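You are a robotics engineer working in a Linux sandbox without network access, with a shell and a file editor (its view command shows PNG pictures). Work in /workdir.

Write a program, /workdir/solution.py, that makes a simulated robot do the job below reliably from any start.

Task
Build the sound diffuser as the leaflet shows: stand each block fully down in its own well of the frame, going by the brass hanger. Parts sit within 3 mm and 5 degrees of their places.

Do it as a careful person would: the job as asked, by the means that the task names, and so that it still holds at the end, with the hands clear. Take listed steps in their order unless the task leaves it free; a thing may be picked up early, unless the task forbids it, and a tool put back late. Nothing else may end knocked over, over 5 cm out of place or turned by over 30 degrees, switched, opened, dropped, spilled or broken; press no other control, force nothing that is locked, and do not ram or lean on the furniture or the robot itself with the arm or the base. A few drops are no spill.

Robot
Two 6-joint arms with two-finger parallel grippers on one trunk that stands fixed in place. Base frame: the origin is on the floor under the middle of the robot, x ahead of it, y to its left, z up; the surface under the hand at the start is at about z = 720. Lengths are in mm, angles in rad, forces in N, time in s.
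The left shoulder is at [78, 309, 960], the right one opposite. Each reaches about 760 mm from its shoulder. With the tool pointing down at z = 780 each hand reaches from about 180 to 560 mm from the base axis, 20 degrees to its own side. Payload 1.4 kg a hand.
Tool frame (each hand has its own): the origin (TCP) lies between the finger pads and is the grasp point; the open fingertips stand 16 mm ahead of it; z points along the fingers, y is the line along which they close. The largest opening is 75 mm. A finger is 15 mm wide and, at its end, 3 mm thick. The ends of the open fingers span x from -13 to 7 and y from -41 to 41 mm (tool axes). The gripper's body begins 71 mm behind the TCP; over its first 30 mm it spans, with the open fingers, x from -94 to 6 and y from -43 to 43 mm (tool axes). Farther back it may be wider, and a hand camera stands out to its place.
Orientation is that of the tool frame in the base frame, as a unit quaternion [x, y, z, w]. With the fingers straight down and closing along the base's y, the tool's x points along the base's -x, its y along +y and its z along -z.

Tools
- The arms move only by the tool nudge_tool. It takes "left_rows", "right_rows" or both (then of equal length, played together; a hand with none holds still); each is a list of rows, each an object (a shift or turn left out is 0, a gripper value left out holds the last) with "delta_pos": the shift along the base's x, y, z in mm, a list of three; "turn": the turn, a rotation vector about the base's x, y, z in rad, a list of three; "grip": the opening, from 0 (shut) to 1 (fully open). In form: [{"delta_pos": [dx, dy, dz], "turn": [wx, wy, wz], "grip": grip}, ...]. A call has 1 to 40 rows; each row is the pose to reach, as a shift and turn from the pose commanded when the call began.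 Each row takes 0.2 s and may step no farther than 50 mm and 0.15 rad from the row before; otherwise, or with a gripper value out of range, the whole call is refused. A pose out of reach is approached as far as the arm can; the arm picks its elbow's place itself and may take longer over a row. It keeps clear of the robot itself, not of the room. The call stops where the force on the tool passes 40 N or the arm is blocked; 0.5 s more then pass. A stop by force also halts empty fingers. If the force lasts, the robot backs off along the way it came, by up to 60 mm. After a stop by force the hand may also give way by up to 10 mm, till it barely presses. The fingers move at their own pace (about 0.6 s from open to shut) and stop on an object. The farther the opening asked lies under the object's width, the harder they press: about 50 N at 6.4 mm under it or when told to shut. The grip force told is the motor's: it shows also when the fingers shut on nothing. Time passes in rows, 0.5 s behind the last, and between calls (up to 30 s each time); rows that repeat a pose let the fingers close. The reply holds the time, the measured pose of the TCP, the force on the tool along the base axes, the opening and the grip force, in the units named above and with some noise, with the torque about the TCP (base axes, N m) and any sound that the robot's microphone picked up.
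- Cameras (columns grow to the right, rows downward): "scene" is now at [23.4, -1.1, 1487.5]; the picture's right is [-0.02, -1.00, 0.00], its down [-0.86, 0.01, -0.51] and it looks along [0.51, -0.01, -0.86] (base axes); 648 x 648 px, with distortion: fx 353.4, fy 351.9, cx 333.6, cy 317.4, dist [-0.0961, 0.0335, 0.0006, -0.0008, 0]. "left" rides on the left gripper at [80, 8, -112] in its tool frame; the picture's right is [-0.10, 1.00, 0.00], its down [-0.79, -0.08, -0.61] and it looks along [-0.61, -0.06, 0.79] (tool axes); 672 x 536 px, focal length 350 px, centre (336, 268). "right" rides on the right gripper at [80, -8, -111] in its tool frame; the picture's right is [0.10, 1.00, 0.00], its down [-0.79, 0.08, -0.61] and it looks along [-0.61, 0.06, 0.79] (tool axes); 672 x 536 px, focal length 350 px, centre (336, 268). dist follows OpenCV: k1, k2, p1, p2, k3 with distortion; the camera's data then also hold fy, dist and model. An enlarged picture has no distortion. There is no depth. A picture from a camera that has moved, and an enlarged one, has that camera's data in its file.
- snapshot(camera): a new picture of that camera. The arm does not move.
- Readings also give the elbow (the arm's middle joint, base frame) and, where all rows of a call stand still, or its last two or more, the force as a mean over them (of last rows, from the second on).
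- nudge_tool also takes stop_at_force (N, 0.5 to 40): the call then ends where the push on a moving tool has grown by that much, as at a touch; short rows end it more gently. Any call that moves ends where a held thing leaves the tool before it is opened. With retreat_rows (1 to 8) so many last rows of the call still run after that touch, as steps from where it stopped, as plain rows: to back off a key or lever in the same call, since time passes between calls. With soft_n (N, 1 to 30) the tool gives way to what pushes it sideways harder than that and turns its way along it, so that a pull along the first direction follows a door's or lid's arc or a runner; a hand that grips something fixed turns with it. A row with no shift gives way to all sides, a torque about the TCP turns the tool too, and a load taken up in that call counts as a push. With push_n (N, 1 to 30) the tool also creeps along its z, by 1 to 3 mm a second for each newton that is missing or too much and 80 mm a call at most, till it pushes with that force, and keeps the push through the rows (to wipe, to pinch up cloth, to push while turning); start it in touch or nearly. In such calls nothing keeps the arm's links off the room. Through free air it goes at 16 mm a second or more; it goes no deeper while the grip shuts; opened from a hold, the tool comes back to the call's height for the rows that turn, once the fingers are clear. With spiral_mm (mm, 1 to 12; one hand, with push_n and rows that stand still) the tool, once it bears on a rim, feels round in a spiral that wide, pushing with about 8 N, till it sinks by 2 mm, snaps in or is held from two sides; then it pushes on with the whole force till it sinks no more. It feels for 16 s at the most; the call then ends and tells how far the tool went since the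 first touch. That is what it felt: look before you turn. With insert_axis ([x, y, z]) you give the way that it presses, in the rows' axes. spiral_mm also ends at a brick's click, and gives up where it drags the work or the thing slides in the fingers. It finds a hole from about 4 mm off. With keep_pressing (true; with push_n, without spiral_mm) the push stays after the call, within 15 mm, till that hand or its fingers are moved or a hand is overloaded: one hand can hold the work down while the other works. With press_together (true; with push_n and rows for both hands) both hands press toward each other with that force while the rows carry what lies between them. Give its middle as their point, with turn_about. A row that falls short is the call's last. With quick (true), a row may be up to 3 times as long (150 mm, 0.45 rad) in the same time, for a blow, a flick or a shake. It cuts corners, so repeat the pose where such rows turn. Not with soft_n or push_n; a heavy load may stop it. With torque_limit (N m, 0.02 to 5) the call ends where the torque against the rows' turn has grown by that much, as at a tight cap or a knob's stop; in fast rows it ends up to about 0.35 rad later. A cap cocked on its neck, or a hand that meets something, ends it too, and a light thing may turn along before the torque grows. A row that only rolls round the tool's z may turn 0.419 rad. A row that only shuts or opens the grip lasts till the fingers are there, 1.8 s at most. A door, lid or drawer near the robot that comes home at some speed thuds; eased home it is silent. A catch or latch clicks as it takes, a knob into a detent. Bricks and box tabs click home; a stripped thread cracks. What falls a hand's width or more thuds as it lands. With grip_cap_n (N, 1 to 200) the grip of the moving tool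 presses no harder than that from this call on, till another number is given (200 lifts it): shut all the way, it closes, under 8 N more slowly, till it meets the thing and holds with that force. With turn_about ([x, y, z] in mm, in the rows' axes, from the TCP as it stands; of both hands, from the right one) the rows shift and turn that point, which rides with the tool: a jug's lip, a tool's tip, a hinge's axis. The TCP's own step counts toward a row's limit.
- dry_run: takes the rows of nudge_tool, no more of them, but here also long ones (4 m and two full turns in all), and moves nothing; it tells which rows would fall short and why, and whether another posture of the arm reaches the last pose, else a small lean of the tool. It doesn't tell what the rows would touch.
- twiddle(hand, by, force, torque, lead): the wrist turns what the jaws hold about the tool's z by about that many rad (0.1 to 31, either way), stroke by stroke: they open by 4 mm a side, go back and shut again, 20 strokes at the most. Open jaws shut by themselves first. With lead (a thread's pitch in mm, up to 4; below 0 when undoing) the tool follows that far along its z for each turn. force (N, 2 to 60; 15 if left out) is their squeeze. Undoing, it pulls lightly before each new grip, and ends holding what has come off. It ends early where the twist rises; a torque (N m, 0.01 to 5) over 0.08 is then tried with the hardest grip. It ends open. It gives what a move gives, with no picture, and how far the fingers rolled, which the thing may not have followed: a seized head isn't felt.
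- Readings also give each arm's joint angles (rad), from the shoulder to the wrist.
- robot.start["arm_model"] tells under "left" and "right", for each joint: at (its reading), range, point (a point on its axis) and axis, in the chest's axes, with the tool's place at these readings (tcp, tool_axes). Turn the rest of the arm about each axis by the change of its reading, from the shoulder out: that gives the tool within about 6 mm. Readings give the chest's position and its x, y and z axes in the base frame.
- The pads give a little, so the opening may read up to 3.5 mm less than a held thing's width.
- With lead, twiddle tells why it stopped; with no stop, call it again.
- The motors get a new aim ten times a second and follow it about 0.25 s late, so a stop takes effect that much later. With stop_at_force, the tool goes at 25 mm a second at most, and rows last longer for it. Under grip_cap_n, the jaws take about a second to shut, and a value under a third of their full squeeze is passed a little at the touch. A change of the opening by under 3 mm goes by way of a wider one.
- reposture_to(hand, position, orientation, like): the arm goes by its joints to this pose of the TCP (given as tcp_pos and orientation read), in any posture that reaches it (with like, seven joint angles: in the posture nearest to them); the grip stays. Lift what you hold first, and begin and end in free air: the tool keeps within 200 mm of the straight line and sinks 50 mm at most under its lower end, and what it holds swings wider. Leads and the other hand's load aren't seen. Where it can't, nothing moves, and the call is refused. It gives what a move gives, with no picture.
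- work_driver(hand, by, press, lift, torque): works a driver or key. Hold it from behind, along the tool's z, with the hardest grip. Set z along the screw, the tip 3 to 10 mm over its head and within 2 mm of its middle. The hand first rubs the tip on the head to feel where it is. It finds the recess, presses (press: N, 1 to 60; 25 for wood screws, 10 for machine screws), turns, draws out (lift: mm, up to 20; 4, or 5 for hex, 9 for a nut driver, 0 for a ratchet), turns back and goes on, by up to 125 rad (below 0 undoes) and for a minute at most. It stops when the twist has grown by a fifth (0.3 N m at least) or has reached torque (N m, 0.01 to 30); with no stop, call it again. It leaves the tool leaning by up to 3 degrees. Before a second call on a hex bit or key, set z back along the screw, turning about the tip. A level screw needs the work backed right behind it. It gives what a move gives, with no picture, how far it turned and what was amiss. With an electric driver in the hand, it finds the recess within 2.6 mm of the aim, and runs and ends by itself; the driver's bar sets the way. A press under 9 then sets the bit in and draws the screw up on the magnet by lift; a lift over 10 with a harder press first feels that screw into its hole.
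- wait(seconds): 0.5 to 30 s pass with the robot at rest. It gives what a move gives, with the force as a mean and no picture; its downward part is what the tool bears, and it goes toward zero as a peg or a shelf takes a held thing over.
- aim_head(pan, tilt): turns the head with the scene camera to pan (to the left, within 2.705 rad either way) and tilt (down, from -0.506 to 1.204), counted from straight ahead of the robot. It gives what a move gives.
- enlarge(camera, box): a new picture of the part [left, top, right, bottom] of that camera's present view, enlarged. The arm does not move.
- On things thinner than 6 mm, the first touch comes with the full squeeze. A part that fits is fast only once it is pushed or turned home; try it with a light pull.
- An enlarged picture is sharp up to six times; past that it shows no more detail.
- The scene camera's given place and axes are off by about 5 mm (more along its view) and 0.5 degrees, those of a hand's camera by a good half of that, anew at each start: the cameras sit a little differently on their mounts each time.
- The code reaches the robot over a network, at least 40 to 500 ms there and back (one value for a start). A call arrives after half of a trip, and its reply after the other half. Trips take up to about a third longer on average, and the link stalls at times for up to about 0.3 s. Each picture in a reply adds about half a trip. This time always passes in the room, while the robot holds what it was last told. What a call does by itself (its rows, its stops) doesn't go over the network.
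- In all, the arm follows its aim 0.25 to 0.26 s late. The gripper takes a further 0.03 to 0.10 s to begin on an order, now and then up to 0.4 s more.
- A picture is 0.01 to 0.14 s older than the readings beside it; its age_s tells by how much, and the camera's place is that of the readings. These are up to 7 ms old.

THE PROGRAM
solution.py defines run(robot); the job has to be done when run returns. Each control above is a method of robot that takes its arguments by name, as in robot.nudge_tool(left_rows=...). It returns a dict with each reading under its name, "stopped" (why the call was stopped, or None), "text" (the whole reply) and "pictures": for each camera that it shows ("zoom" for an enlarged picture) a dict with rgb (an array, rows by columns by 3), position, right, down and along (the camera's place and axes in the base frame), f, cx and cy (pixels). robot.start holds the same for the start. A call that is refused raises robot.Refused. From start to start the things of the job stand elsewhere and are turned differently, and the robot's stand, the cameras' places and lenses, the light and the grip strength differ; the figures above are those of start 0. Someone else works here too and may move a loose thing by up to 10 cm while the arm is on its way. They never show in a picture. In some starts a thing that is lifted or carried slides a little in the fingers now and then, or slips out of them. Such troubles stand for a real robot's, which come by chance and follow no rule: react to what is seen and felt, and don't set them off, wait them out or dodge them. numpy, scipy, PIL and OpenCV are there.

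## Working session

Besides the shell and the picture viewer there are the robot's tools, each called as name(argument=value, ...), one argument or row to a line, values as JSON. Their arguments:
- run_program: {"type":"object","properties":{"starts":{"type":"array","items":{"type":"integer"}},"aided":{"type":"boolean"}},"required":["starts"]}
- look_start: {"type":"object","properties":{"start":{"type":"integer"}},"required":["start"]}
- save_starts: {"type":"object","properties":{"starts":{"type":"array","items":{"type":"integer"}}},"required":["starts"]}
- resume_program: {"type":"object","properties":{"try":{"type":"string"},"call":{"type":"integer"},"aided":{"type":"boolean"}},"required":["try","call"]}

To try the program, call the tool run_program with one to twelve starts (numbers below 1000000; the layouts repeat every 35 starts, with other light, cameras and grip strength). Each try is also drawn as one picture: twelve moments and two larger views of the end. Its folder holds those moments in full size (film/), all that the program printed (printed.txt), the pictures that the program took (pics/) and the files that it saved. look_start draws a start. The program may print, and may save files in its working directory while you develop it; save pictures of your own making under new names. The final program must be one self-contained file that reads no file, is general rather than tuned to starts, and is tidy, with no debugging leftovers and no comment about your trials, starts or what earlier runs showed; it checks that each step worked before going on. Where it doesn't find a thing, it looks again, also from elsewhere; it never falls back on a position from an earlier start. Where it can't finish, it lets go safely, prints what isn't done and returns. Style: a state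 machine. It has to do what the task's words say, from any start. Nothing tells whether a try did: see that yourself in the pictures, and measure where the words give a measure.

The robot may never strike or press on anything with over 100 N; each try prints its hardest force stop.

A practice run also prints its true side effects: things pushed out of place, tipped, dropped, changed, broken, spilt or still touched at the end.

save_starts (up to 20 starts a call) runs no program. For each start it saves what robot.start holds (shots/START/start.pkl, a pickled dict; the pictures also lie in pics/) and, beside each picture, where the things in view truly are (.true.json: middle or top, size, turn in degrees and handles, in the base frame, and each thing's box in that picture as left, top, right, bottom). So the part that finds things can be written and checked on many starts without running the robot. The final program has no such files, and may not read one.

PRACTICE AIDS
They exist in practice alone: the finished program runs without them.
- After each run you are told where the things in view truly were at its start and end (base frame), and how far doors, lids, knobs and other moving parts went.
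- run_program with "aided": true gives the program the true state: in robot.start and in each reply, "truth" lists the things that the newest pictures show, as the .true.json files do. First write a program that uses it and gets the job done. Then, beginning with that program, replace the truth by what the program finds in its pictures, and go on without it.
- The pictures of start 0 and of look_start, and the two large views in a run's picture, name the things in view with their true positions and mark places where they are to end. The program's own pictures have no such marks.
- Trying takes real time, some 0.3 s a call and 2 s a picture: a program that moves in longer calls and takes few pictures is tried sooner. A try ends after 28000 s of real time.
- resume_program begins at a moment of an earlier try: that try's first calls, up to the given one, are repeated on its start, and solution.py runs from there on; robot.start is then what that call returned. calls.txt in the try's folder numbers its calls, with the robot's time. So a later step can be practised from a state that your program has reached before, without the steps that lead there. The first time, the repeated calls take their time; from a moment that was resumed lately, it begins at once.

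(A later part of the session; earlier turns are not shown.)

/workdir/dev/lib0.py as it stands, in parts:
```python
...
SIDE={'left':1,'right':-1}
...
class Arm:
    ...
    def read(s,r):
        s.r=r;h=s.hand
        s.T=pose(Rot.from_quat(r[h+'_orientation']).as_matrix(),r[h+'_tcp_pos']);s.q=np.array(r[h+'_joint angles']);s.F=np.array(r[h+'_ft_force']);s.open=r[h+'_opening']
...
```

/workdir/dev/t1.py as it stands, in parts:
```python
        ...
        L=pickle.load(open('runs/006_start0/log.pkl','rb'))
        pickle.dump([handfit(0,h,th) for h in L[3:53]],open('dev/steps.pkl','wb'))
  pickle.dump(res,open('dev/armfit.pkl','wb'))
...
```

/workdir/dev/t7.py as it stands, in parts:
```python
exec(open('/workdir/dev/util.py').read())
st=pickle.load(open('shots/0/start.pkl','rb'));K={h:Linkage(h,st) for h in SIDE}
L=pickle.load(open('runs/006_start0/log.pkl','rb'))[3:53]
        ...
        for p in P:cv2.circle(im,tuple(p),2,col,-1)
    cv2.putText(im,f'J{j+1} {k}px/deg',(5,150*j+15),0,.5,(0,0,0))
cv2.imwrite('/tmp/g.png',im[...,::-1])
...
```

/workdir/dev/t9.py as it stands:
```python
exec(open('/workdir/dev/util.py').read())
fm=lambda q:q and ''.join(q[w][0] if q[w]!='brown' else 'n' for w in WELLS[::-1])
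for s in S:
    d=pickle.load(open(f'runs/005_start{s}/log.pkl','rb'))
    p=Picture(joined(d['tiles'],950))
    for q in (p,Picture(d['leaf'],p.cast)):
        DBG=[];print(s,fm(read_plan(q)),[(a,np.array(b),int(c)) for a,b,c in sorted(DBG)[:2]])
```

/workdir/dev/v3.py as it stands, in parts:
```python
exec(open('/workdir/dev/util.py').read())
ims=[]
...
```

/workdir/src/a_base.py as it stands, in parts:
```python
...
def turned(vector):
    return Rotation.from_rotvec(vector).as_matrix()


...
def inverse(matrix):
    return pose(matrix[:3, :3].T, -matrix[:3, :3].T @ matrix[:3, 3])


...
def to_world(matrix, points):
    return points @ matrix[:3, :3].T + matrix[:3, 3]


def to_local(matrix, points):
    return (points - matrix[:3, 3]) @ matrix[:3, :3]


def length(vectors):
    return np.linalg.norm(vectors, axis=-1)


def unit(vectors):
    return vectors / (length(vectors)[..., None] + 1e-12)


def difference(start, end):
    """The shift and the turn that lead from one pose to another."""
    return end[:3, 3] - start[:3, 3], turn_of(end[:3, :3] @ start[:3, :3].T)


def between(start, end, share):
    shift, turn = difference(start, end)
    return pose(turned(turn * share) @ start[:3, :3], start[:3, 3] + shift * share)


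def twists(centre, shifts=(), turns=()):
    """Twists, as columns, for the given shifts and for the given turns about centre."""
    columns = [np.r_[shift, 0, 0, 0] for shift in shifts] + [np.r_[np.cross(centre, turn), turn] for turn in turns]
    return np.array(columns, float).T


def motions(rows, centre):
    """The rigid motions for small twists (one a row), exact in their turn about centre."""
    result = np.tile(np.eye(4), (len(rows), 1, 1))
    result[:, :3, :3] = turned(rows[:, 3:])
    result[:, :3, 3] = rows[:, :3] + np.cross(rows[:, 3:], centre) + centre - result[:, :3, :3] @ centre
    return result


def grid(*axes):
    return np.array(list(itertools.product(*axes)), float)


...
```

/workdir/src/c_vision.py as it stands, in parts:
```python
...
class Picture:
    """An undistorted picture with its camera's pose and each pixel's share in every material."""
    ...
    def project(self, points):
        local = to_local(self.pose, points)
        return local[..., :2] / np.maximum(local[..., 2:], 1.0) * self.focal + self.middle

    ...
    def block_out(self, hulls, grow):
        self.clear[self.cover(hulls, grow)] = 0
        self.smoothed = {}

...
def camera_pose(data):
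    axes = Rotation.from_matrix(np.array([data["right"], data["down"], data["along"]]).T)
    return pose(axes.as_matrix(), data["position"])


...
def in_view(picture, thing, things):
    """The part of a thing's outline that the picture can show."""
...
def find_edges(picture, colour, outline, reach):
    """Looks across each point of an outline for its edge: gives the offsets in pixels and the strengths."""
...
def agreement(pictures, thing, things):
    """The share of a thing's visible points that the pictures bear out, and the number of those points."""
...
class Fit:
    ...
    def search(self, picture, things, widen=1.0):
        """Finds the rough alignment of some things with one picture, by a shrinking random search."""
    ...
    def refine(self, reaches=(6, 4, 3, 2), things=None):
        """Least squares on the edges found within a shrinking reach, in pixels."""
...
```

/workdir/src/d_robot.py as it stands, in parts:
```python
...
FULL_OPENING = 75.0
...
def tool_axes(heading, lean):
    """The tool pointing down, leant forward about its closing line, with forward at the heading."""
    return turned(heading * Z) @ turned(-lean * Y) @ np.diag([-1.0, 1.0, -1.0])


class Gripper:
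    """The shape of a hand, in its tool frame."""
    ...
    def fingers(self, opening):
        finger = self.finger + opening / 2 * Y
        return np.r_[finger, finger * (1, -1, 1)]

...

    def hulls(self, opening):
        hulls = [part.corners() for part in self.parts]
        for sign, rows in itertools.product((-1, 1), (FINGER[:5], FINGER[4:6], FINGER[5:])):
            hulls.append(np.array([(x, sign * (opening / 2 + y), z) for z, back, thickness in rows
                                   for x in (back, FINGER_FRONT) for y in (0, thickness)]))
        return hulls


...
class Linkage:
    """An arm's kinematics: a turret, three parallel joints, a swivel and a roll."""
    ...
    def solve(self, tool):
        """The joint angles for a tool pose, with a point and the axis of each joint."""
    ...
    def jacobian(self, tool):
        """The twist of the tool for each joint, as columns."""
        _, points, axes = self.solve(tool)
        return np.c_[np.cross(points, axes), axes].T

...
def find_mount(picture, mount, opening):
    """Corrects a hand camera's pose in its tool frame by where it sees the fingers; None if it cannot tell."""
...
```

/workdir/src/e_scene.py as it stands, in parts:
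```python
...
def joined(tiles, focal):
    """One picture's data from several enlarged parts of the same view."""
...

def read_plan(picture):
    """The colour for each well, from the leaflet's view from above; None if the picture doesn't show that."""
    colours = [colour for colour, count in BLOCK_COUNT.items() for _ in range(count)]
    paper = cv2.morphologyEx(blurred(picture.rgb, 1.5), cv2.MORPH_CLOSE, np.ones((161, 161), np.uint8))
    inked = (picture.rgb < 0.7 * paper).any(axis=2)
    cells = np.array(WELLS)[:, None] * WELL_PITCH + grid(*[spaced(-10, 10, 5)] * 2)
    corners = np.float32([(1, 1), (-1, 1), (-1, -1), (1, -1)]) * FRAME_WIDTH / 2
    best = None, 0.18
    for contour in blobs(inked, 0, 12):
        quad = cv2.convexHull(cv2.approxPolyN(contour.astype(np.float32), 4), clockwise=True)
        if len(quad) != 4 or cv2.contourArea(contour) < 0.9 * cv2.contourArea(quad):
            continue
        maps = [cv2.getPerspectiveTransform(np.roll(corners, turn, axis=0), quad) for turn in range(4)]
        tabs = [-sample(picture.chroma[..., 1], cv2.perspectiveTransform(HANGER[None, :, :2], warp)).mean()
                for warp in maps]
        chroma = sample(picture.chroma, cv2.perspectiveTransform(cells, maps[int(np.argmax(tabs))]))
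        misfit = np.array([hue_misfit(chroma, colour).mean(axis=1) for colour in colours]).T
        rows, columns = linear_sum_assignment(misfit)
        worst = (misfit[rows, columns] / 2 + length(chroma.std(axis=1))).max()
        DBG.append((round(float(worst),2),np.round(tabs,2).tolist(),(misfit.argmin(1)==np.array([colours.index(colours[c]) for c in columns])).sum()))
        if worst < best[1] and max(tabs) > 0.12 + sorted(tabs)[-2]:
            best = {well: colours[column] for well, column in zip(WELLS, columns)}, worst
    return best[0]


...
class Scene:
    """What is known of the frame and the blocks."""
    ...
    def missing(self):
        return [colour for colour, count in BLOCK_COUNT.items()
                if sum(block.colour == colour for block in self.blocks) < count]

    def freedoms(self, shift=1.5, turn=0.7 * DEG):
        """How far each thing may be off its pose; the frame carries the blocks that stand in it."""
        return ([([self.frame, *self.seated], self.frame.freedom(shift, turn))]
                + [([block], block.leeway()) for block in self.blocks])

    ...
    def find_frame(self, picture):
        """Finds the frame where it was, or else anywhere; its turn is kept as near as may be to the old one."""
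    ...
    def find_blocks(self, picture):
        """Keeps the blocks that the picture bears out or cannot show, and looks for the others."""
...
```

View /tmp/g.png

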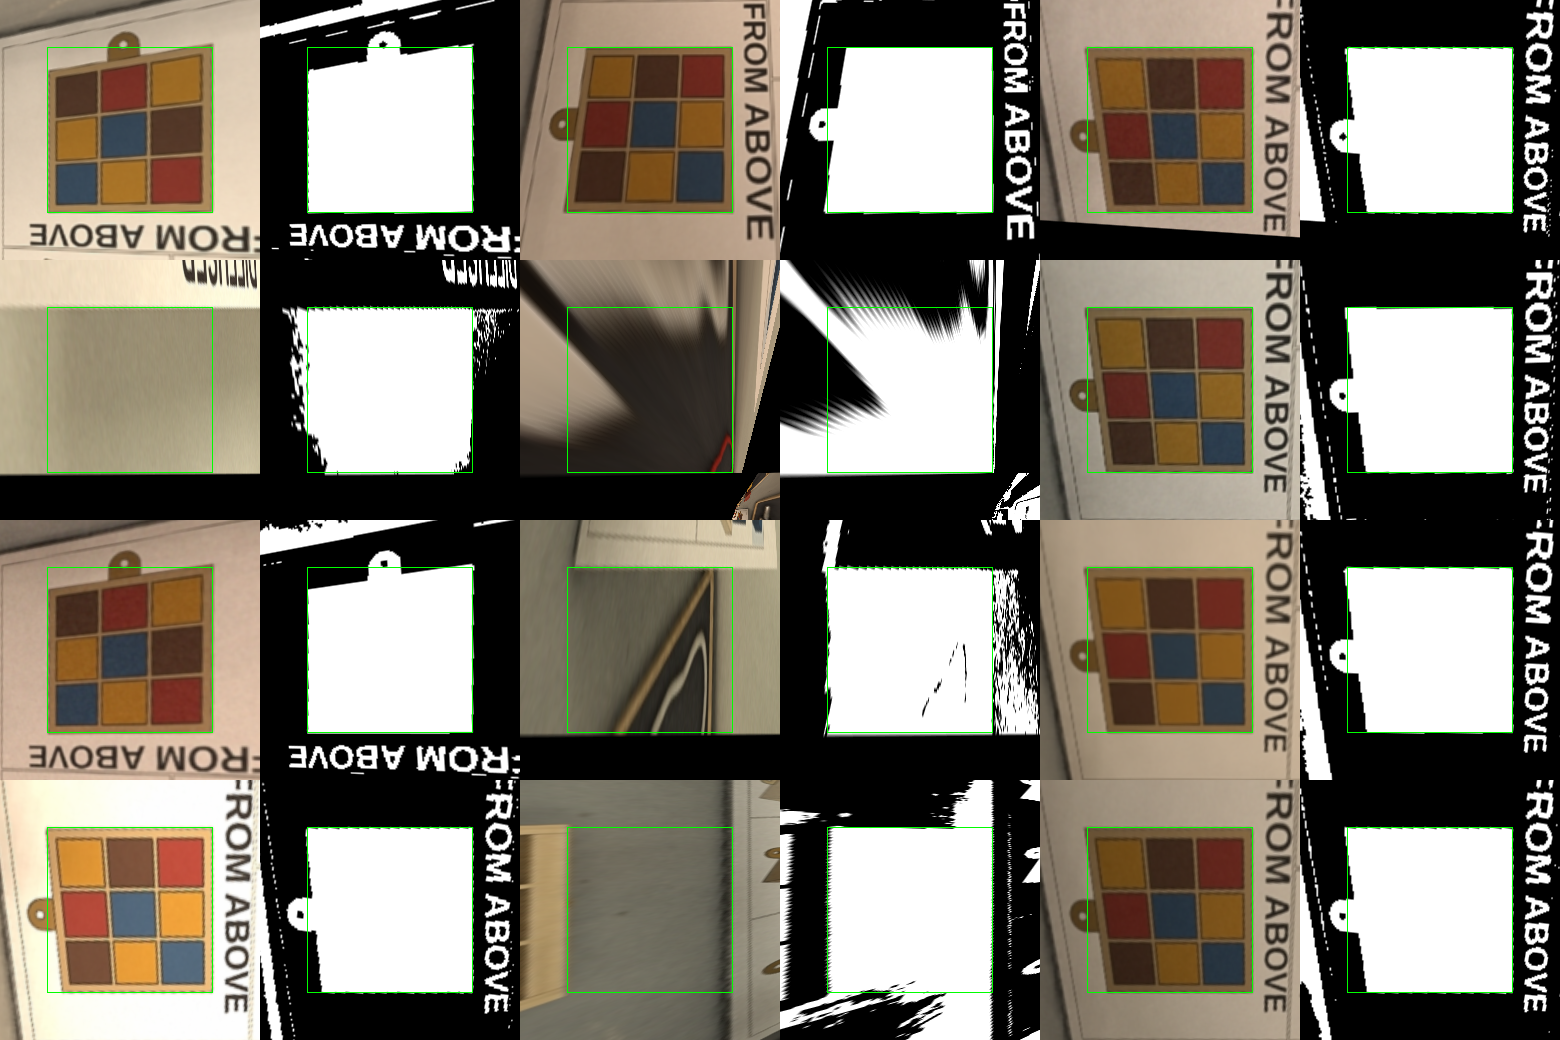

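```bash
cd /workdir && python3 - <<'E'
p='/workdir/src/e_scene.py';s=open(p).read()
s=s.replace('def read_plan','''def quadrangle(contour):
    """The corners of the four straight sides that best follow a contour."""
    points = contour[:, 0].astype(np.float32)
    rough = cv2.boxPoints(cv2.minAreaRect(points))
    sides = length(points[:, None] - (rough + np.roll(rough, 1, axis=0)) / 2).argmin(axis=1)
    if np.bincount(sides, minlength=4).min() < 5:
        return rough
    lines = [cv2.fitLine(points[sides == side], cv2.DIST_WELSCH, 1.5, 0.01, 0.01).ravel() for side in range(4)]
    lines = np.array([(dy, -dx, dx * y - dy * x) for dx, dy, x, y in lines])
    corners = np.cross(lines, np.roll(lines, 1, axis=0))
    return corners[:, :2] / corners[:, 2:] if np.abs(corners[:, 2]).min() > 0.5 else rough


def read_plan''')
s=s.replace('cv2.approxPolyN(contour.astype(np.float32), 4), clockwise','quadrangle(contour), clockwise')
s=s.replace('cv2.contourArea(contour) < 0.9 * cv2.contourArea(quad)','not np.isclose(cv2.contourArea(contour), cv2.contourArea(quad), rtol=0.15)')
open(p,'w').write(s)
E
python3 dev/t9.py
```

```text
0 rybnbyyrn [(0.06, array([-0.01,  0.42, -0.02, -0.01]), 9), (0.32, array([0.26, 0.24, 0.26, 0.24]), 2)]
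0 rybnbyyrn [(0.06, array([-0.02,  0.45, -0.02, -0.01]), 9), (0.31, array([ 0.01, -0.04, -0.01, -0.04]), 2)]
1 rybnbyyrn [(0.06, array([-0.  , -0.  ,  0.47,  0.01]), 9), (0.31, array([0.21, 0.31, 0.23, 0.24]), 2)]
1 rybnbyyrn [(0.06, array([-0.  , -0.  ,  0.49,  0.01]), 9), (0.3, array([0.39, 0.31, 0.22, 0.15]), 2)]
2 rybnbyyrn [(0.07, array([-0.  , -0.  ,  0.43, -0.  ]), 9), (0.27, array([0.09, 0.12, 0.11, 0.11]), 2)]
2 rybnbyyrn [(0.07, array([ 0.  , -0.  ,  0.46, -0.  ]), 9), (0.32, array([-0.03, -0.03, -0.04, -0.03]), 2)]
3 rybnbyyrn [(0.06, array([-0.01, -0.  ,  0.46, -0.01]), 9), (0.31, array([0.25, 0.32, 0.22, 0.34]), 2)]
3 rybnbyyrn [(0.07, array([-0.  , -0.01,  0.49, -0.01]), 9), (0.31, array([-0.04, -0.03, -0.04, -0.04]), 2)]
4 rybnbyyrn [(0.06, array([-0.01, -0.02,  0.44, -0.02]), 9), (0.31, array([ 0.06, -0.02,  0.1 ,  0.03]), 2)]
4 rybnbyyrn [(0.06, array([-0.01, -0.02,  0.47, -0.02]), 9), (0.31, array([-0.02,  0.  , -0.03, -0.01]), 2)]
7 rybnbyyrn [(0.07, array([-0.01, -0.01,  0.42, -0.02]), 9), (0.28, array([0.01, 0.1 , 0.1 , 0.12]), 2)]
7 rybnbyyrn [(0.07, array([-0.02,  0.46, -0.02, -0.01]), 9), (0.32, array([0.22, 0.26, 0.24, 0.25]), 2)]
9 rybnbyyrn [(0.07, array([-0.  ,  0.43, -0.  ,  0.  ]), 9), (0.34, array([0.01, 0.04, 0.01, 0.01]), 2)]
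9 rybnbyyrn [(0.08, array([-0.  ,  0.47, -0.  ,  0.  ]), 9), (0.32, array([-0.03, -0.03, -0.03, -0.  ]), 2)]
10 rybnbyyrn [(0.06, array([-0.01, -0.02,  0.42, -0.02]), 9), (0.34, array([ 0.  , -0.01,  0.17,  0.23]), 2)]
10 rybnbyyrn [(0.07, array([-0.01, -0.02,  0.45, -0.02]), 9), (0.31, array([-0.01, -0.04, -0.05, -0.05]), 2)]
13 rybnbyyrn [(0.06, array([-0.  , -0.  ,  0.44, -0.  ]), 9), (0.31, array([0.23, 0.35, 0.23, 0.32]), 2)]
13 rybnbyyrn [(0.06, array([ 0.  , -0.01,  0.48, -0.  ]), 9), (0.31, array([-0.04, -0.05, -0.04, -0.04]), 2)]
14 rybnbyyrn [(0.05, array([-0.14, -0.15,  0.39, -0.15]), 9), (0.29, array([-0.09,  0.2 ,  0.  , -0.03]), 2)]
14 rybnbyyrn [(0.06, array([-0.14, -0.15,  0.41, -0.15]), 9), (0.3, array([-0.1 , -0.02, -0.11,  0.08]), 2)]
17 rybnbyyrn [(0.06, array([-0.  , -0.  ,  0.44, -0.  ]), 9), (0.27, array([0.01, 0.12, 0.11, 0.12]), 2)]
17 rybnbyyrn [(0.07, array([-0.  , -0.01,  0.46, -0.01]), 9), (0.31, array([0.22, 0.28, 0.23, 0.29]), 2)]
19 rybnbyyrn [(0.06, array([-0.  , -0.  ,  0.46,  0.  ]), 9), (0.27, array([0.01, 0.13, 0.13, 0.13]), 2)]
19 rybnbyyrn [(0.06, array([-0.  , -0.01,  0.49, -0.  ]), 9), (0.28, array([0.04, 0.14, 0.05, 0.04]), 2)]
```

```bash
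cd /workdir && sed -i '/DBG.append/d' src/e_scene.py && sed -i 's/max(tabs) > 0.12 +/max(tabs) > 0.2 +/' src/e_scene.py && cat > dev/t10.py <<'E'
exec(open('/workdir/dev/util.py').read())
st=pickle.load(open('shots/0/start.pkl','rb'));K={h:Linkage(h,st) for h in SIDE}
L=pickle.load(open('dev/steps.pkl','rb'))
c,q,t=(np.array([K['right'].solve(e[k])[0] for e in L])/DEG for k in ('cmd','T','true'))
im=np.full((900,1100,3),255,'uint8')
for j in range(6):
    m=c[:,j].mean();k=[70,35,20,30,60,18][j]
    for a,col in ((c,(255,0,0)),(q,(0,0,255)),(t-(t-q).mean(0),(0,160,0))):
        P=np.c_[20+np.arange(len(L))*21,75+150*j-(a[:,j]-m)*k].astype(int);cv2.polylines(im,[P],False,col,1,cv2.LINE_AA)
        for p in P:cv2.circle(im,tuple(p),2,col,-1)
    cv2.putText(im,f'J{j+1} {k}px/deg',(5,150*j+15),0,.5,(0,0,0))
cv2.imwrite('/tmp/g.png',im[...,::-1])
E
python3 dev/t10.py; tail -45 runs/006_start0/printed.txt | cut -c1-420
```

```text
right_tcp_pos: [339.3, -272.3, 779.6]
right_orientation: [0.09, 0.988, -0.014, 0.125]
right_ft_force: [-0.4, -0.1, 3.3]
right_wrist_torque: [0.06, -0.1, -0.03]
right_opening: 44.0
right_grasp_force: 49.8
right_joint angles: [0.099, 0.297, 0.0, 2.361, 0.243, 1.644, 0.272]
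right_elbow: [157.0, -290.1, 1211.8]
right joints allow a turn about the tool's z of: [1.745, -2.443]
chest position: 
touch [-2.7  -0.3  16.6  -0.19  0.6  -0.45] [-0.4 -0.1  3.3] 44.0 49.8 66.5
hold [ 0.1   0.1   0.2  -0.01 -0.11  0.  ] [-0.9 -1.1  2. ] 44.0 50.6 67.7
up30 [-0.7   0.2  -1.9  -0.    0.11  0.11] [ 0.8 -0.1 -3. ] 44.0 50.1 68.9
dn25 [-1.5  -0.1   0.6   0.02  0.34  0.11] [ 0.3 -0.7  1.9] 44.0 50.0 70.1
time_s: 72.1
left_tcp_pos: [361.7, 479.2, 945.0]
left_orientation: [-0.005, 1.0, 0.004, 0.003]
left_ft_force: [0.0, 0.2, 0.1]
left_mean force: [0.03, 0.17, 0.13]
left_wrist_torque: [0.02, 0.0, 0.01]
left_opening: 75.0
left_grasp_force: 0.0
left_joint angles: [-0.478, 0.454, 0.0, 1.403, 1.276, 1.576, -0.468]
left_elbow: [180.9, 362.0, 1197.0]
right_tcp_pos: [338.6, -272.7, 779.5]
right_orientation: [0.09, 0.989, -0.014, 0.12]
right_ft_force: [-0.2, 0.1, 9.5]
right_mean force: [-2.52, -0.11, 7.69]
right_wrist_torque: [0.14, -0.16, 0.03]
right_opening: 44.0
right_grasp_force: 50.0
right_joint angles: [0.099, 0.302, 0.0, 2.354, 0.255, 1.644, 0.272]
right_elbow: [158.0, -290.2, 1212.2]
right join
push [-0.7  -0.4  -5.1   0.05  0.58  0.  ] [-0.2  0.1  9.5] 44.0 50.0 72.1
hold [-0.5  -0.3  -5.1   0.05  0.58  0.  ] [-0.8  0.2  9.1] 44.0 50.1 73.2
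up30 [ 0.8   0.1  -8.4   0.01  0.11 -0.  ] [ 1.1  0.4 -3.2] 44.0 50.2 74.4
dn28 [ 0.2   0.3  -5.5   0.02  0.34  0.11] [-0.4 -1.6  2.7] 44.0 50.1 75.6
dn2 [ 0.1   0.3  -5.1   0.02  0.34  0.11] [-1.5  0.4  5.8] 44.0 50.0 76.8
dn2 [ 0.1   0.3  -3.7   0.02  0.34  0.11] [-2.2 -0.7 15.1] 44.0 50.0 78.0
dn2 [ 0.3   0.3  -2.2   0.02  0.34  0.11] [-4.  -0.3 21.9] 44.0 50.3 79.2
dn2 [ 0.    0.2  -1.7  -0.06  0.59 -0.01] [-4.7 -0.5 27.5] 44.0 49.3 80.3
dn2 [-0.7   0.   -1.3   0.06  0.69  0.  ] [-4.  -0.5 28.8] 44.0 49.7 81.5
dn2 [-0.9   0.    0.2  -0.05  0.7  -0.01] [-5.4 -0.3 36.7] 44.0 50.1 82.7
end [ 6.8   0.3  -8.9   0.2  -1.53  0.04] [-0.1 -0.1 -1.7] 75.0 0.1 86.9
```

View /tmp/g.png

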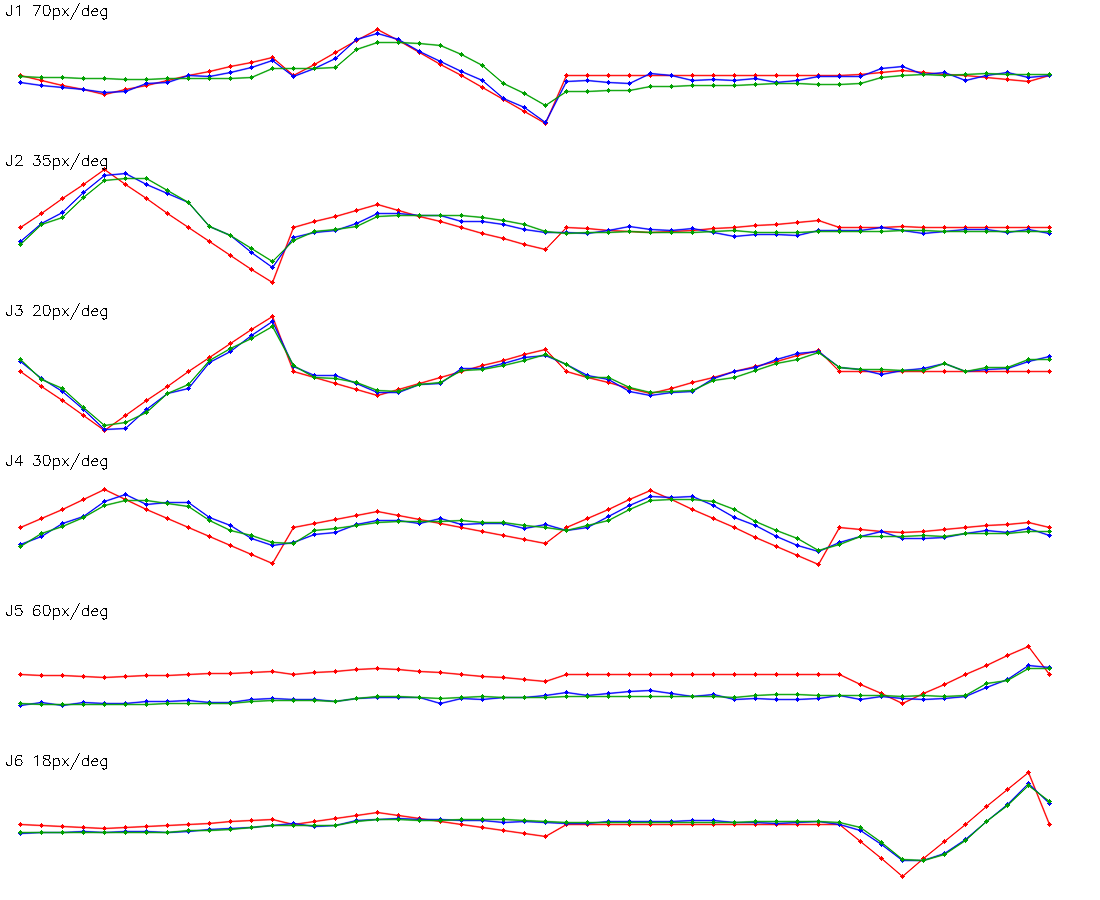

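```bash
cd /workdir && cat > src/f_arm.py <<'E'


# ---------------------------------------------------------------- moving and looking

JOINT_LAG = np.array([0.2, 0.45, 0.45, 0.5, 0.45, 0.65]) * DEG  # by friction and play


class ToolError:
    """What the hand camera has taught about how far the tool truly lies from its reading (a Kalman filter)."""

    PASSING = 9  # so many of the first parts stand for play, and last only while the arm keeps its place

    def __init__(self, linkage, reading):
        self.linkage = linkage
        count = self.basis(reading).shape[1]
        self.mean, self.covariance = np.zeros(count), np.eye(count)

    def basis(self, reading):
        """The twist of the tool for one standard deviation of each source of error."""
        angles, points, axes = self.linkage.solve(reading)
        joints, tcp = self.linkage.jacobian(reading) * DEG, reading[:3, 3]
        return np.hstack([
            joints * (0.16, 0.13, 0.13, 0.13, 0.1, 0.1), twists(tcp, 0.7 * np.eye(3)),
            joints * (0.5, 0.5, 0.5, 2.6, 1.6, 2.8),
            joints * 0.25 * (angles - (0, 0.6, 1.3, 1.0, 1.57, 0)),
            joints[:, 1:4] * 0.3 * length((points[4] - points[1:4])[:, :2]) / 400,
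            twists(points[0], 6 * np.eye(3), (0.5 * DEG * X, 0.5 * DEG * Y)),
            twists(tcp, (*unit(np.diff(points[1:5], axis=0)), 1.6 * axes[1])),
            twists(tcp, 0.7 * reading[:3, :3].T, 0.25 * DEG * reading[:3, :3].T)])

    def true_pose(self, reading):
        return motions((self.basis(reading) @ self.mean)[None], reading[:3, 3])[0] @ reading

    def reading_for(self, true_pose):
        reading = true_pose
        for _ in range(3):
            reading = true_pose @ inverse(self.true_pose(reading)) @ reading
        return reading

    def freedom(self, reading):
        basis = self.basis(reading)
        return np.linalg.cholesky(basis @ self.covariance @ basis.T)

    def learn(self, reading, state, covariance):
        """Takes over the outcome of a fit that was made with this freedom."""
        gain = np.linalg.solve(self.freedom(reading), self.basis(reading) @ self.covariance).T
        self.mean = self.mean + gain @ state
        self.covariance = self.covariance - gain @ (np.eye(6) - covariance) @ gain.T

    def loosen(self, distance):
        keep = np.where(np.arange(len(self.mean)) < self.PASSING, 0.97 * np.exp(-distance / 150), 1)
        self.mean = keep * self.mean
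        self.covariance = np.outer(keep, keep) * self.covariance + np.diag(1 - keep ** 2)


class Arm:
    """One arm with its gripper and camera. Poses given to it and taken from it are true ones, not readings."""

    def __init__(self, robot, hand):
        self.robot, self.hand = robot, hand
        self.linkage, self.gripper = Linkage(hand, robot.start), Gripper(SIDE[hand])
        self.read(robot.start)
        self.command = self.reading
        self.error = ToolError(self.linkage, self.reading)
        self.mount = inverse(self.reading) @ camera_pose(robot.start["pictures"][hand])
        self.mounts = []

    def read(self, reply):
        self.reading = pose(Rotation.from_quat(reply[f"{self.hand}_orientation"]).as_matrix(),
                            reply[f"{self.hand}_tcp_pos"])
        self.force = np.array(reply[f"{self.hand}_ft_force"])
        self.opening = reply[f"{self.hand}_opening"]

    @property
    def pose(self):
        return self.error.true_pose(self.reading)

    def send(self, commands, opening=None, **options):
        """Plays commanded poses as rows; gives the reason if that was stopped."""
        rows = []
        for command in commands:
            shift, turn = difference(self.command, command)
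            rows.append({"delta_pos": shift.tolist(), "turn": turn.tolist()})
            if opening is not None:
                rows[-1]["grip"] = float(np.clip(opening / FULL_OPENING, 0, 1))
        before = self.reading
        reply = self.robot.nudge_tool(**{f"{self.hand}_rows": rows}, **options)
        self.reply = reply #DBG
        self.read(reply)
        self.error.loosen(length(difference(before, self.reading)[0]))
        self.command = self.reading if reply["stopped"] else commands[-1]
        return reply["stopped"]

    def move(self, *waypoints, step=30.0, rest=2, **options):
        """Goes in straight lines through the waypoints; gives the reason if it was stopped."""
        commands = [self.command]
        for waypoint in waypoints:
            start, end = commands[-1], self.error.reading_for(waypoint)
            shift, turn = difference(start, end)
            count = int(max(length(shift) / step, length(turn) / 0.12)) + 1
            commands += [between(start, end, (index + 1) / count) for index in range(count)]
        commands = commands[1:] + commands[-1:] * rest
        for first in range(0, len(commands), 40):
            stopped = self.send(commands[first:first + 40], **options)
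            if stopped:
                return stopped
        return None

    def grip(self, opening):
        self.send([self.command], opening)

    def picture(self, points=None):
        """A picture from the hand camera, enlarged around the points if any are given."""
        if points is None:
            data = self.robot.snapshot(camera=self.hand)["pictures"][self.hand]
        else:
            lens = self.robot.start["pictures"][self.hand]
            data = enlarged(self.robot, self.hand, lens, to_local(self.pose @ self.mount, points))
        picture = Picture(data, self.cast)
        picture.pose = self.pose @ self.mount
        hulls = [to_world(self.pose, hull) for hull in self.gripper.hulls(self.opening, camera=False)]
        picture.block_out(hulls, picture.focal / 100)
        return picture

    def calibrate_camera(self):
        """Learns the camera's colour cast, and its place from where it sees the open fingers."""
        picture = Picture(self.robot.snapshot(camera=self.hand)["pictures"][self.hand])
        self.cast = picture.cast
        mount = find_mount(picture, self.mount, self.opening)
        if mount is not None:
            self.mounts.append(mount[:3, 3])
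            self.mount = pose(mount[:3, :3], np.median(self.mounts, axis=0))


def enlarged(robot, camera, lens, points):
    """The data of an enlarged picture that holds some points, given in the camera's axes."""
    matrix = np.array([[lens["f"], 0, lens["cx"]], [0, lens.get("fy", lens["f"]), lens["cy"]], [0, 0, 1]])
    rays = np.clip(points / np.maximum(points[:, 2:], 1e-3), -1.5, 1.5)
    pixels = cv2.projectPoints(np.c_[rays[:, :2], np.ones(len(rays))], np.zeros(3), np.zeros(3), matrix,
                               np.array(lens.get("dist", np.zeros(5))))[0][:, 0]
    size = np.array(lens["rgb"].shape[1::-1])
    low, high = np.clip([pixels.min(axis=0), pixels.max(axis=0)], 0, size)
    half = size / 2 * np.clip(((high - low) / size).max(), 1 / 6, 1)
    middle = np.clip((low + high) / 2, half, size - half)
    return robot.enlarge(camera=camera, box=np.r_[middle - half, middle + half].tolist())["pictures"]["zoom"]


class Head:
    """The head camera."""

    FOCAL = 1000.0

    def __init__(self, robot):
        self.robot = robot
        self.correction = np.eye(4)
        self.aim(-0.1)

    def aim(self, pan):
        self.robot.aim_head(pan=pan, tilt=0.98)
        self.lens = self.robot.snapshot(camera="scene")["pictures"]["scene"]

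    def overview(self):
        """A sharp picture of the table, joined from three enlarged parts."""
        corners = grid((-0.31, 0.31), (-0.31, 0.31), [1])
        tiles = [enlarged(self.robot, "scene", self.lens, corners + across * X) for across in (-0.5, 0, 0.5)]
        picture = Picture(joined(tiles, self.FOCAL))
        picture.pose = picture.pose @ self.correction
        return picture
E
python3 - <<'E'
p='/workdir/src/d_robot.py';s=open(p).read()
s=s.replace('''    def hulls(self, opening):
        hulls = [part.corners() for part in self.parts]''','''    def hulls(self, opening, camera=True):
        hulls = [part.corners() for part in self.parts[:None if camera else 2]]''')
open(p,'w').write(s)
E
cat > dev/build.py <<'E'
import glob,sys,re
# usage: build.py [final | experiment.py]
parts=[open(f).read() for f in sorted(glob.glob('/workdir/src/[a-z]_*.py'))]
s=''.join(parts)
if sys.argv[1:]==['final']: s=''.join(l for l in s.splitlines(True) if '#DBG' not in l)
else:
    s+=open('/workdir/dev/debug.py').read()
    for f in sys.argv[1:]: s+=open(f).read()
open('/workdir/solution.py','w').write(s);compile(s,'solution.py','exec');print(len(s.splitlines()),'lines')
E
cat > dev/debug.py <<'E'


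import pickle,time
np.set_printoptions(precision=2,suppress=True,linewidth=170)
def draw(pic,things,k=1):
    im=cv2.resize((pic.rgb*(0.6+0.4*pic.clear[...,None])).clip(0,255).astype('uint8'),None,fx=k,fy=k,interpolation=cv2.INTER_CUBIC)
    for t in things:
        o=in_view(pic,t,things);o=o[o.kinds!=FACE]
        if not len(o):continue
        off,st=find_edges(pic,t.colour,o,3)
        for p,a,b in zip(pic.project(o.points),off,st):
            cv2.circle(im,tuple((((p+.5)*k-.5)*16).astype(int)),20,(0,255,0) if b>.12 and abs(a)<1.5 else (255,0,255),-1,cv2.LINE_AA,4)
    return im
_N=[0]
def show(name,pic,things):
    _N[0]+=1;f='d%03d_%s.jpg'%(_N[0],name);cv2.imwrite(f,draw(pic,things)[...,::-1],[1,88]);return f
def d6(a,b):
    s,t=difference(a,b);return np.r_[s,t/DEG].round(1)
E
cat > dev/x1.py <<'E'
def look(arm,scene,pts=None,first=False):
    p=arm.picture(pts);cam=arm.error.freedom(arm.reading)
    f=Fit([p],scene.things,[([p],cam)]);f.search(p,scene.things,1.3);f.refine();st=f.state;f.set(0*st)
    f=Fit([p],scene.things,[([p],cam)]+(scene.freedoms() if first else []));f.set(np.r_[st,f.state[6:]]);f.refine((4,3,2))
    arm.error.learn(arm.reading,f.state[:6],f.covariance[:6,:6])
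    if first: print(show('look',p,scene.things),f.state[:6],d6(arm.reading,arm.pose),agreement([p],scene.frame,scene.things))
    return p.pose@inverse(arm.mount)
def setup(robot):
    A={h:Arm(robot,h) for h in SIDE}
    A['left'].move(pose(tool_axes(0,0),(320,480,960)));A['right'].move(pose(tool_axes(0,0),(270,-560,960)))
    head=Head(robot);p=head.overview();sc=Scene();sc.find_frame(p);sc.find_blocks(p);show('ov',p,sc.things);print(read_plan(p),sc.missing())
    R=A['right']
    for T in (pose(tool_axes(0,0),(350,-300,900)),pose(tool_axes(.4,10*DEG),(380,-220,890)),pose(tool_axes(0,15*DEG),(400,-100,880))):
        R.move(T);R.calibrate_camera();look(R,sc,first=True)
    print(R.mounts)
    return A,head,sc
def run(robot):
    A,head,sc=setup(robot);R=A['right']
    T=pose(tool_axes(0,30*DEG),sc.frame.centre+(-30,0,105));R.move(T);look(R,sc,first=True)
    C=R.command;J=R.linkage.jacobian(C)
    def off(dq,C=C): return motions((J@dq)[None],C[:3,3])[0]@C
    for name in 'ABCD':
        rng=np.random.default_rng(1);E=[]
        for i in range(7):
            S=pose(turned(rng.normal(size=3)*.7*DEG)@C[:3,:3],C[:3,3]+rng.normal(size=3)*2)
            R.send([S,S])
            if name=='A':R.send([C,C])
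            if name=='B':R.send([off(JOINT_LAG*(-1)**k*a) for k,a in enumerate(np.linspace(3.5,1,10))]+[C])
            if name=='C':R.send([off(JOINT_LAG*(-1)**k*a) for k,a in enumerate(np.linspace(2,.7,8)) for _ in (0,1)]+[C])
            if name=='D':
                dq=R.linkage.solve(C)[0]-R.linkage.solve(R.reading)[0];D=off(JOINT_LAG*np.clip(dq/(.05*DEG),-1,1));R.send([D,D])
            s,t=difference(T,look(R,sc));E.append(np.r_[s,t/DEG])
        print(name,np.mean(E,0),np.std(E,0))
E
python3 dev/build.py dev/x1.py
```

```text
1160 lines
```

run_program(
  starts=[0,1,3],
  aided=true,
)

```text
start 0: the program crashed; ended at 41 s after 41 calls; force stops 0; side effects: none; picture: runs/007_start0/film.png
truly, at the start (base frame, mm): diffuser frame middle [498.0, -127.0, 738.0], turned -89.0 degrees; red diffuser block middle [588.0, 78.0, 775.0], turned 44.0 degrees; yellow diffuser block middle [446.0, 238.0, 750.0], turned -30.0 degrees; blue diffuser block middle [537.0, 235.0, 760.0], turned 94.0 degrees; brown diffuser block middle [452.0, 114.0, 745.0], turned 167.0 degrees; blue diffuser block middle [527.0, -349.0, 765.0], turned -88.0 degrees; yellow diffuser block middle [342.0, -272.0, 750.0], turned -10.0 degrees; yellow diffuser block middle [516.0, 58.0, 755.0], turned -90.0 degrees; red diffuser block middle [501.0, -277.0, 775.0], turned 100.0 degrees; brown diffuser block middle [451.0, -352.0, 745.0], turned -88.0 degrees; orange t-shirt middle [648.0, 372.0, 755.0], its own corners (two of the hem, then the upper outer ends) [[653.0, 452.0, 722.0], [671.0, 377.0, 721.0], [550.0, 355.0, 721.0], [721.0, 432.0, 723.0]], the middle of its top edge [596.0, 280.0, 722.0], 17% lying open; square block tray middle [488.0, -312.0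, 726.0], turned -88.0 degrees
truly, at the end (base frame, mm): diffuser frame middle [498.0, -127.0, 738.0], turned -89.0 degrees; red diffuser block middle [588.0, 78.0, 775.0], turned 44.0 degrees; yellow diffuser block middle [446.0, 238.0, 750.0], turned -30.0 degrees; blue diffuser block middle [537.0, 235.0, 760.0], turned 94.0 degrees; brown diffuser block middle [452.0, 114.0, 745.0], turned 167.0 degrees; blue diffuser block middle [527.0, -349.0, 765.0], turned -88.0 degrees; yellow diffuser block middle [342.0, -272.0, 750.0], turned -10.0 degrees; yellow diffuser block middle [516.0, 58.0, 755.0], turned -90.0 degrees; red diffuser block middle [501.0, -277.0, 775.0], turned 100.0 degrees; brown diffuser block middle [451.0, -352.0, 745.0], turned -88.0 degrees; square block tray middle [488.0, -312.0, 726.0], turned -88.0 degrees; long block tray middle [516.0, 96.0, 726.0], turned -90.0 degrees; diffuser leaflet middle [785.0, -103.0, 853.0], turned -93.0 degrees; white patch plug middle [716.0, -384.0, 732.0], turned -90.0 degrees; white patch plug middle [716.0, -422.0, 732.0], turned -90.0 degrees; orange t-shirt middle [648.0, 372.0, 755.0], its own corners (two of the hem, then the upper outer ends) [[653.0, 452.0, 722.0], [671.0, 377.0, 721.0], [550.0, 355.0, 721.0], [721.0, 432.0, 723.0]], the middle of its top edge [596.0, 280.0, 722.0], 17% lying open
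{(-1, -1): 'brown', (-1, 0): 'red', (-1, 1): 'yellow', (0, -1): 'yellow', (0, 0): 'blue', (0, 1): 'brown', (1, -1): 'blue', (1, 0): 'yellow', (1, 1): 'red'} []
d002_look.jpg [ 0.29  0.14 -0.14  0.86 -0.69 -1.17] [-2.2 -2.7 -0.4  1.  -1.5  1. ] (np.float64(0.9898477157360406), 197)
d003_look.jpg [ 0.51 -1.63 -0.49 -1.02 -0.39 -1.34] [-3.1 -3.3  1.2  0.7 -1.5  0.8] (np.float64(0.9969879518072288), 332)
d004_look.jpg [-0.47 -0.49 -0.34  0.25 -0.01  0.92] [-3.4 -2.   1.3  0.6 -1.1  1.2] (np.float64(1.0), 338)
[array([  83.54,   -4.37, -114.2 ]), array([  83.47,   -4.34, -114.43]), array([  83.53,   -4.39, -114.24])]
d005_look.jpg [-0.53  0.22  0.32 -0.04 -0.11 -0.02] [-3.3 -2.6  3.1  0.2 -1.1  1.2] (np.float64(1.0), 321)
A [-0.61 -0.56 -0.2   0.06  0.21 -0.24] [1.6  0.7  1.   0.26 0.45 0.14]
Traceback (most recent call last):
  File "solution.py", line 1155, in run
    if name=='B':R.send([off(JOINT_LAG*(-1)**k*a) for k,a in enumerate(np.linspace(3.5,1,10))]+[C])
                 ~~~~~~^^^^^^^^^^^^^^^^^^^^^^^^^^^^^^^^^^^^^^^^^^^^^^^^^^^^^^^^^^^^^^^^^^^^^^^^^^^^
  File "solution.py", line 1028, in send
    reply = self.robot.nudge_tool(**{f"{self.hand}_rows": rows}, **options)
Refused: row 2 steps farther than a row can; nothing moved

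start 1: the program crashed; ended at 48 s after 41 calls; force stops 0; side effects: none; picture: runs/007_start1/film.png
truly, at the start (base frame, mm): diffuser frame middle [521.0, -101.0, 738.0], turned -77.0 degrees; red diffuser block middle [625.0, 222.0, 770.0], turned 126.0 degrees; yellow diffuser block middle [355.0, 140.0, 750.0], turned -34.0 degrees; blue diffuser block middle [441.0, 237.0, 760.0], turned 131.0 degrees; brown diffuser block middle [428.0, 93.0, 745.0], turned -3.0 degrees; blue diffuser block middle [546.0, -344.0, 765.0], turned -82.0 degrees; yellow diffuser block middle [348.0, -227.0, 750.0], turned 24.0 degrees; yellow diffuser block middle [516.0, 58.0, 755.0], turned -90.0 degrees; red diffuser block middle [489.0, -276.0, 775.0], turned 12.0 degrees; brown diffuser block middle [343.0, -390.0, 740.0], turned 81.0 degrees; square block tray middle [504.0, -312.0, 726.0], turned -82.0 degrees; orange t-shirt middle [648.0, 372.0, 755.0], its own corners (two of the hem, then the upper outer ends) [[653.0, 452.0, 722.0], [671.0, 377.0, 721.0], [550.0, 355.0, 721.0], [721.0, 432.0, 723.0]], the middle of its top edge [596.0, 280.0, 722.0], 17% lying open; long block tray middle [516.0, 96.0, 726.0], turned -90.0 degrees
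truly, at the end (base frame, mm): diffuser frame middle [521.0, -101.0, 738.0], turned -77.0 degrees; red diffuser block middle [625.0, 222.0, 770.0], turned 126.0 degrees; yellow diffuser block middle [355.0, 140.0, 750.0], turned -34.0 degrees; blue diffuser block middle [441.0, 237.0, 760.0], turned 131.0 degrees; brown diffuser block middle [428.0, 93.0, 745.0], turned -3.0 degrees; blue diffuser block middle [546.0, -344.0, 765.0], turned -82.0 degrees; yellow diffuser block middle [348.0, -227.0, 750.0], turned 24.0 degrees; yellow diffuser block middle [516.0, 58.0, 755.0], turned -90.0 degrees; red diffuser block middle [489.0, -276.0, 775.0], turned 12.0 degrees; brown diffuser block middle [343.0, -390.0, 740.0], turned 81.0 degrees; long block tray middle [516.0, 96.0, 726.0], turned -90.0 degrees; square block tray middle [504.0, -312.0, 726.0], turned -82.0 degrees; diffuser leaflet middle [797.0, -114.0, 853.0], turned -99.0 degrees; white patch plug middle [716.0, -384.0, 732.0], turned -90.0 degrees; orange t-shirt middle [648.0, 372.0, 755.0], its own corners (two of the hem, then the upper outer ends) [[653.0, 452.0, 722.0], [671.0, 377.0, 721.0], [550.0, 355.0, 721.0], [721.0, 432.0, 723.0]], the middle of its top edge [596.0, 280.0, 722.0], 17% lying open; white patch plug middle [716.0, -422.0, 732.0], turned -90.0 degrees
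{(-1, -1): 'brown', (-1, 0): 'red', (-1, 1): 'yellow', (0, -1): 'yellow', (0, 0): 'blue', (0, 1): 'brown', (1, -1): 'blue', (1, 0): 'yellow', (1, 1): 'red'} []
d002_look.jpg [-0.15 -0.12 -0.46 -0.72 -0.35 -1.  ] [-8.9 -3.1 -1.5 -0.9  0.6 -1.9] (np.float64(0.9865771812080537), 149)
d003_look.jpg [ 1.27 -1.96 -0.57 -1.99  0.05 -1.79] [-8.9 -6.  -1.1 -1.3  0.1 -2.6] (np.float64(0.9889705882352942), 272)
d004_look.jpg [-0.45 -0.46  0.34 -0.51 -1.    0.14] [-6.6 -6.3 -0.5 -1.5 -0.3 -2.5] (np.float64(1.0), 338)
[array([  81.64,  -10.27, -111.71]), array([  81.67,  -10.25, -111.68]), array([  81.66,  -10.31, -111.84])]
d005_look.jpg [-1.16  0.55  0.09  0.22 -0.51  0.74] [-7.9 -5.  -0.4 -0.9  0.1 -2.4] (np.float64(1.0), 329)
A [-1.65  0.16 -1.96  0.08  0.42 -0.2 ] [1.79 0.94 1.72 0.35 0.4  0.09]
Traceback (most recent call last):
  File "solution.py", line 1155, in run
    if name=='B':R.send([off(JOINT_LAG*(-1)**k*a) for k,a in enumerate(np.linspace(3.5,1,10))]+[C])
                 ~~~~~~^^^^^^^^^^^^^^^^^^^^^^^^^^^^^^^^^^^^^^^^^^^^^^^^^^^^^^^^^^^^^^^^^^^^^^^^^^^^
  File "solution.py", line 1028, in send
    reply = self.robot.nudge_tool(**{f"{self.hand}_rows": rows}, **options)
Refused: row 2 steps farther than a row can; nothing moved

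start 3: the program crashed; ended at 47 s after 41 calls; force stops 0; side effects: none; picture: runs/007_start3/film.png
truly, at the start (base frame, mm): diffuser frame middle [594.0, -49.0, 738.0], turned -173.0 degrees; red diffuser block middle [634.0, 126.0, 775.0], turned -64.0 degrees; yellow diffuser block middle [489.0, 184.0, 755.0], turned -90.0 degrees; blue diffuser block middle [566.0, 184.0, 765.0], turned -90.0 degrees; brown diffuser block middle [458.0, 25.0, 740.0], turned 0.0 degrees; blue diffuser block middle [578.0, -430.0, 760.0], turned 143.0 degrees; yellow diffuser block middle [492.0, -216.0, 755.0], turned -90.0 degrees; yellow diffuser block middle [566.0, 108.0, 755.0], turned -90.0 degrees; red diffuser block middle [568.0, -216.0, 775.0], turned -90.0 degrees; brown diffuser block middle [379.0, -286.0, 740.0], turned 174.0 degrees; square block tray middle [530.0, -254.0, 726.0], turned -90.0 degrees; orange t-shirt middle [698.0, 422.0, 755.0], its own corners (two of the hem, then the upper outer ends) [[703.0, 502.0, 722.0], [721.0, 427.0, 721.0], [600.0, 405.0, 721.0], [771.0, 482.0, 723.0]], the middle of its top edge [646.0, 330.0, 722.0], 17% lying open; white patch plug middle [766.0, -334.0, 732.0], turned -90.0 degrees
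truly, at the end (base frame, mm): diffuser frame middle [594.0, -49.0, 738.0], turned -173.0 degrees; red diffuser block middle [634.0, 126.0, 775.0], turned -64.0 degrees; yellow diffuser block middle [489.0, 184.0, 755.0], turned -90.0 degrees; blue diffuser block middle [566.0, 184.0, 765.0], turned -90.0 degrees; brown diffuser block middle [458.0, 25.0, 740.0], turned 0.0 degrees; blue diffuser block middle [578.0, -430.0, 760.0], turned 143.0 degrees; yellow diffuser block middle [492.0, -216.0, 755.0], turned -90.0 degrees; yellow diffuser block middle [566.0, 108.0, 755.0], turned -90.0 degrees; red diffuser block middle [568.0, -216.0, 775.0], turned -90.0 degrees; brown diffuser block middle [379.0, -286.0, 740.0], turned 174.0 degrees; square block tray middle [530.0, -254.0, 726.0], turned -90.0 degrees; long block tray middle [566.0, 146.0, 726.0], turned -90.0 degrees; diffuser leaflet middle [823.0, -73.0, 853.0], turned -86.0 degrees; white patch plug middle [766.0, -334.0, 732.0], turned -90.0 degrees; white patch plug middle [766.0, -372.0, 732.0], turned -90.0 degrees; red patch plug middle [766.0, -410.0, 732.0], turned -90.0 degrees
{(-1, -1): 'brown', (-1, 0): 'red', (-1, 1): 'yellow', (0, -1): 'yellow', (0, 0): 'blue', (0, 1): 'brown', (1, -1): 'blue', (1, 0): 'yellow', (1, 1): 'red'} []
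d002_look.jpg [ 0.35 -1.91 -0.15 -0.39 -1.24  1.22] [ 6.4 -0.7  2.  -3.1 -1.9  3.1] (np.float64(0.9803921568627451), 51)
d003_look.jpg [ 0.58 -0.26 -0.49  0.25 -0.41 -0.66] [ 7.3  0.2  1.6 -2.9 -3.   2.7] (np.float64(0.990228013029316), 307)
d004_look.jpg [ 0.23  0.18 -0.19 -0.06 -1.44  0.08] [ 5.5  4.1  2.7 -2.4 -3.5  2.6] (np.float64(0.9968152866242037), 314)
[array([  76.29,   -6.2 , -110.52]), array([  76.21,   -6.17, -110.51]), array([  76.2 ,   -6.15, -110.51])]
d005_look.jpg [-0.85  1.12 -0.37  0.17 -0.5   0.87] [ 2.8  8.1  5.1 -2.9 -3.1  1.7] (np.float64(1.0), 298)
A [-1.25  2.17 -2.6   0.17  0.36  0.  ] [2.1  1.05 3.02 0.4  0.69 0.12]
Traceback (most recent call last):
  File "solution.py", line 1155, in run
    if name=='B':R.send([off(JOINT_LAG*(-1)**k*a) for k,a in enumerate(np.linspace(3.5,1,10))]+[C])
                 ~~~~~~^^^^^^^^^^^^^^^^^^^^^^^^^^^^^^^^^^^^^^^^^^^^^^^^^^^^^^^^^^^^^^^^^^^^^^^^^^^^
  File "solution.py", line 1028, in send
    reply = self.robot.nudge_tool(**{f"{self.hand}_rows": rows}, **options)
Refused: row 2 steps farther than a row can; nothing moved
```

```bash
cd /workdir && sed -i 's/off(JOINT_LAG\*(-1)/off(JOINT_LAG*(1,1,-1,1,1,1)*(-1)/; s/linspace(3.5,1,10)/linspace(3,1,10)/' dev/x1.py && sed -i "s/if first: print(show.*/pass/; s/print(read_plan(p),sc.missing())/print(sc.missing())/; /print(R.mounts)/d" dev/x1.py && python3 dev/build.py dev/x1.py
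```

```text
1159 lines
```

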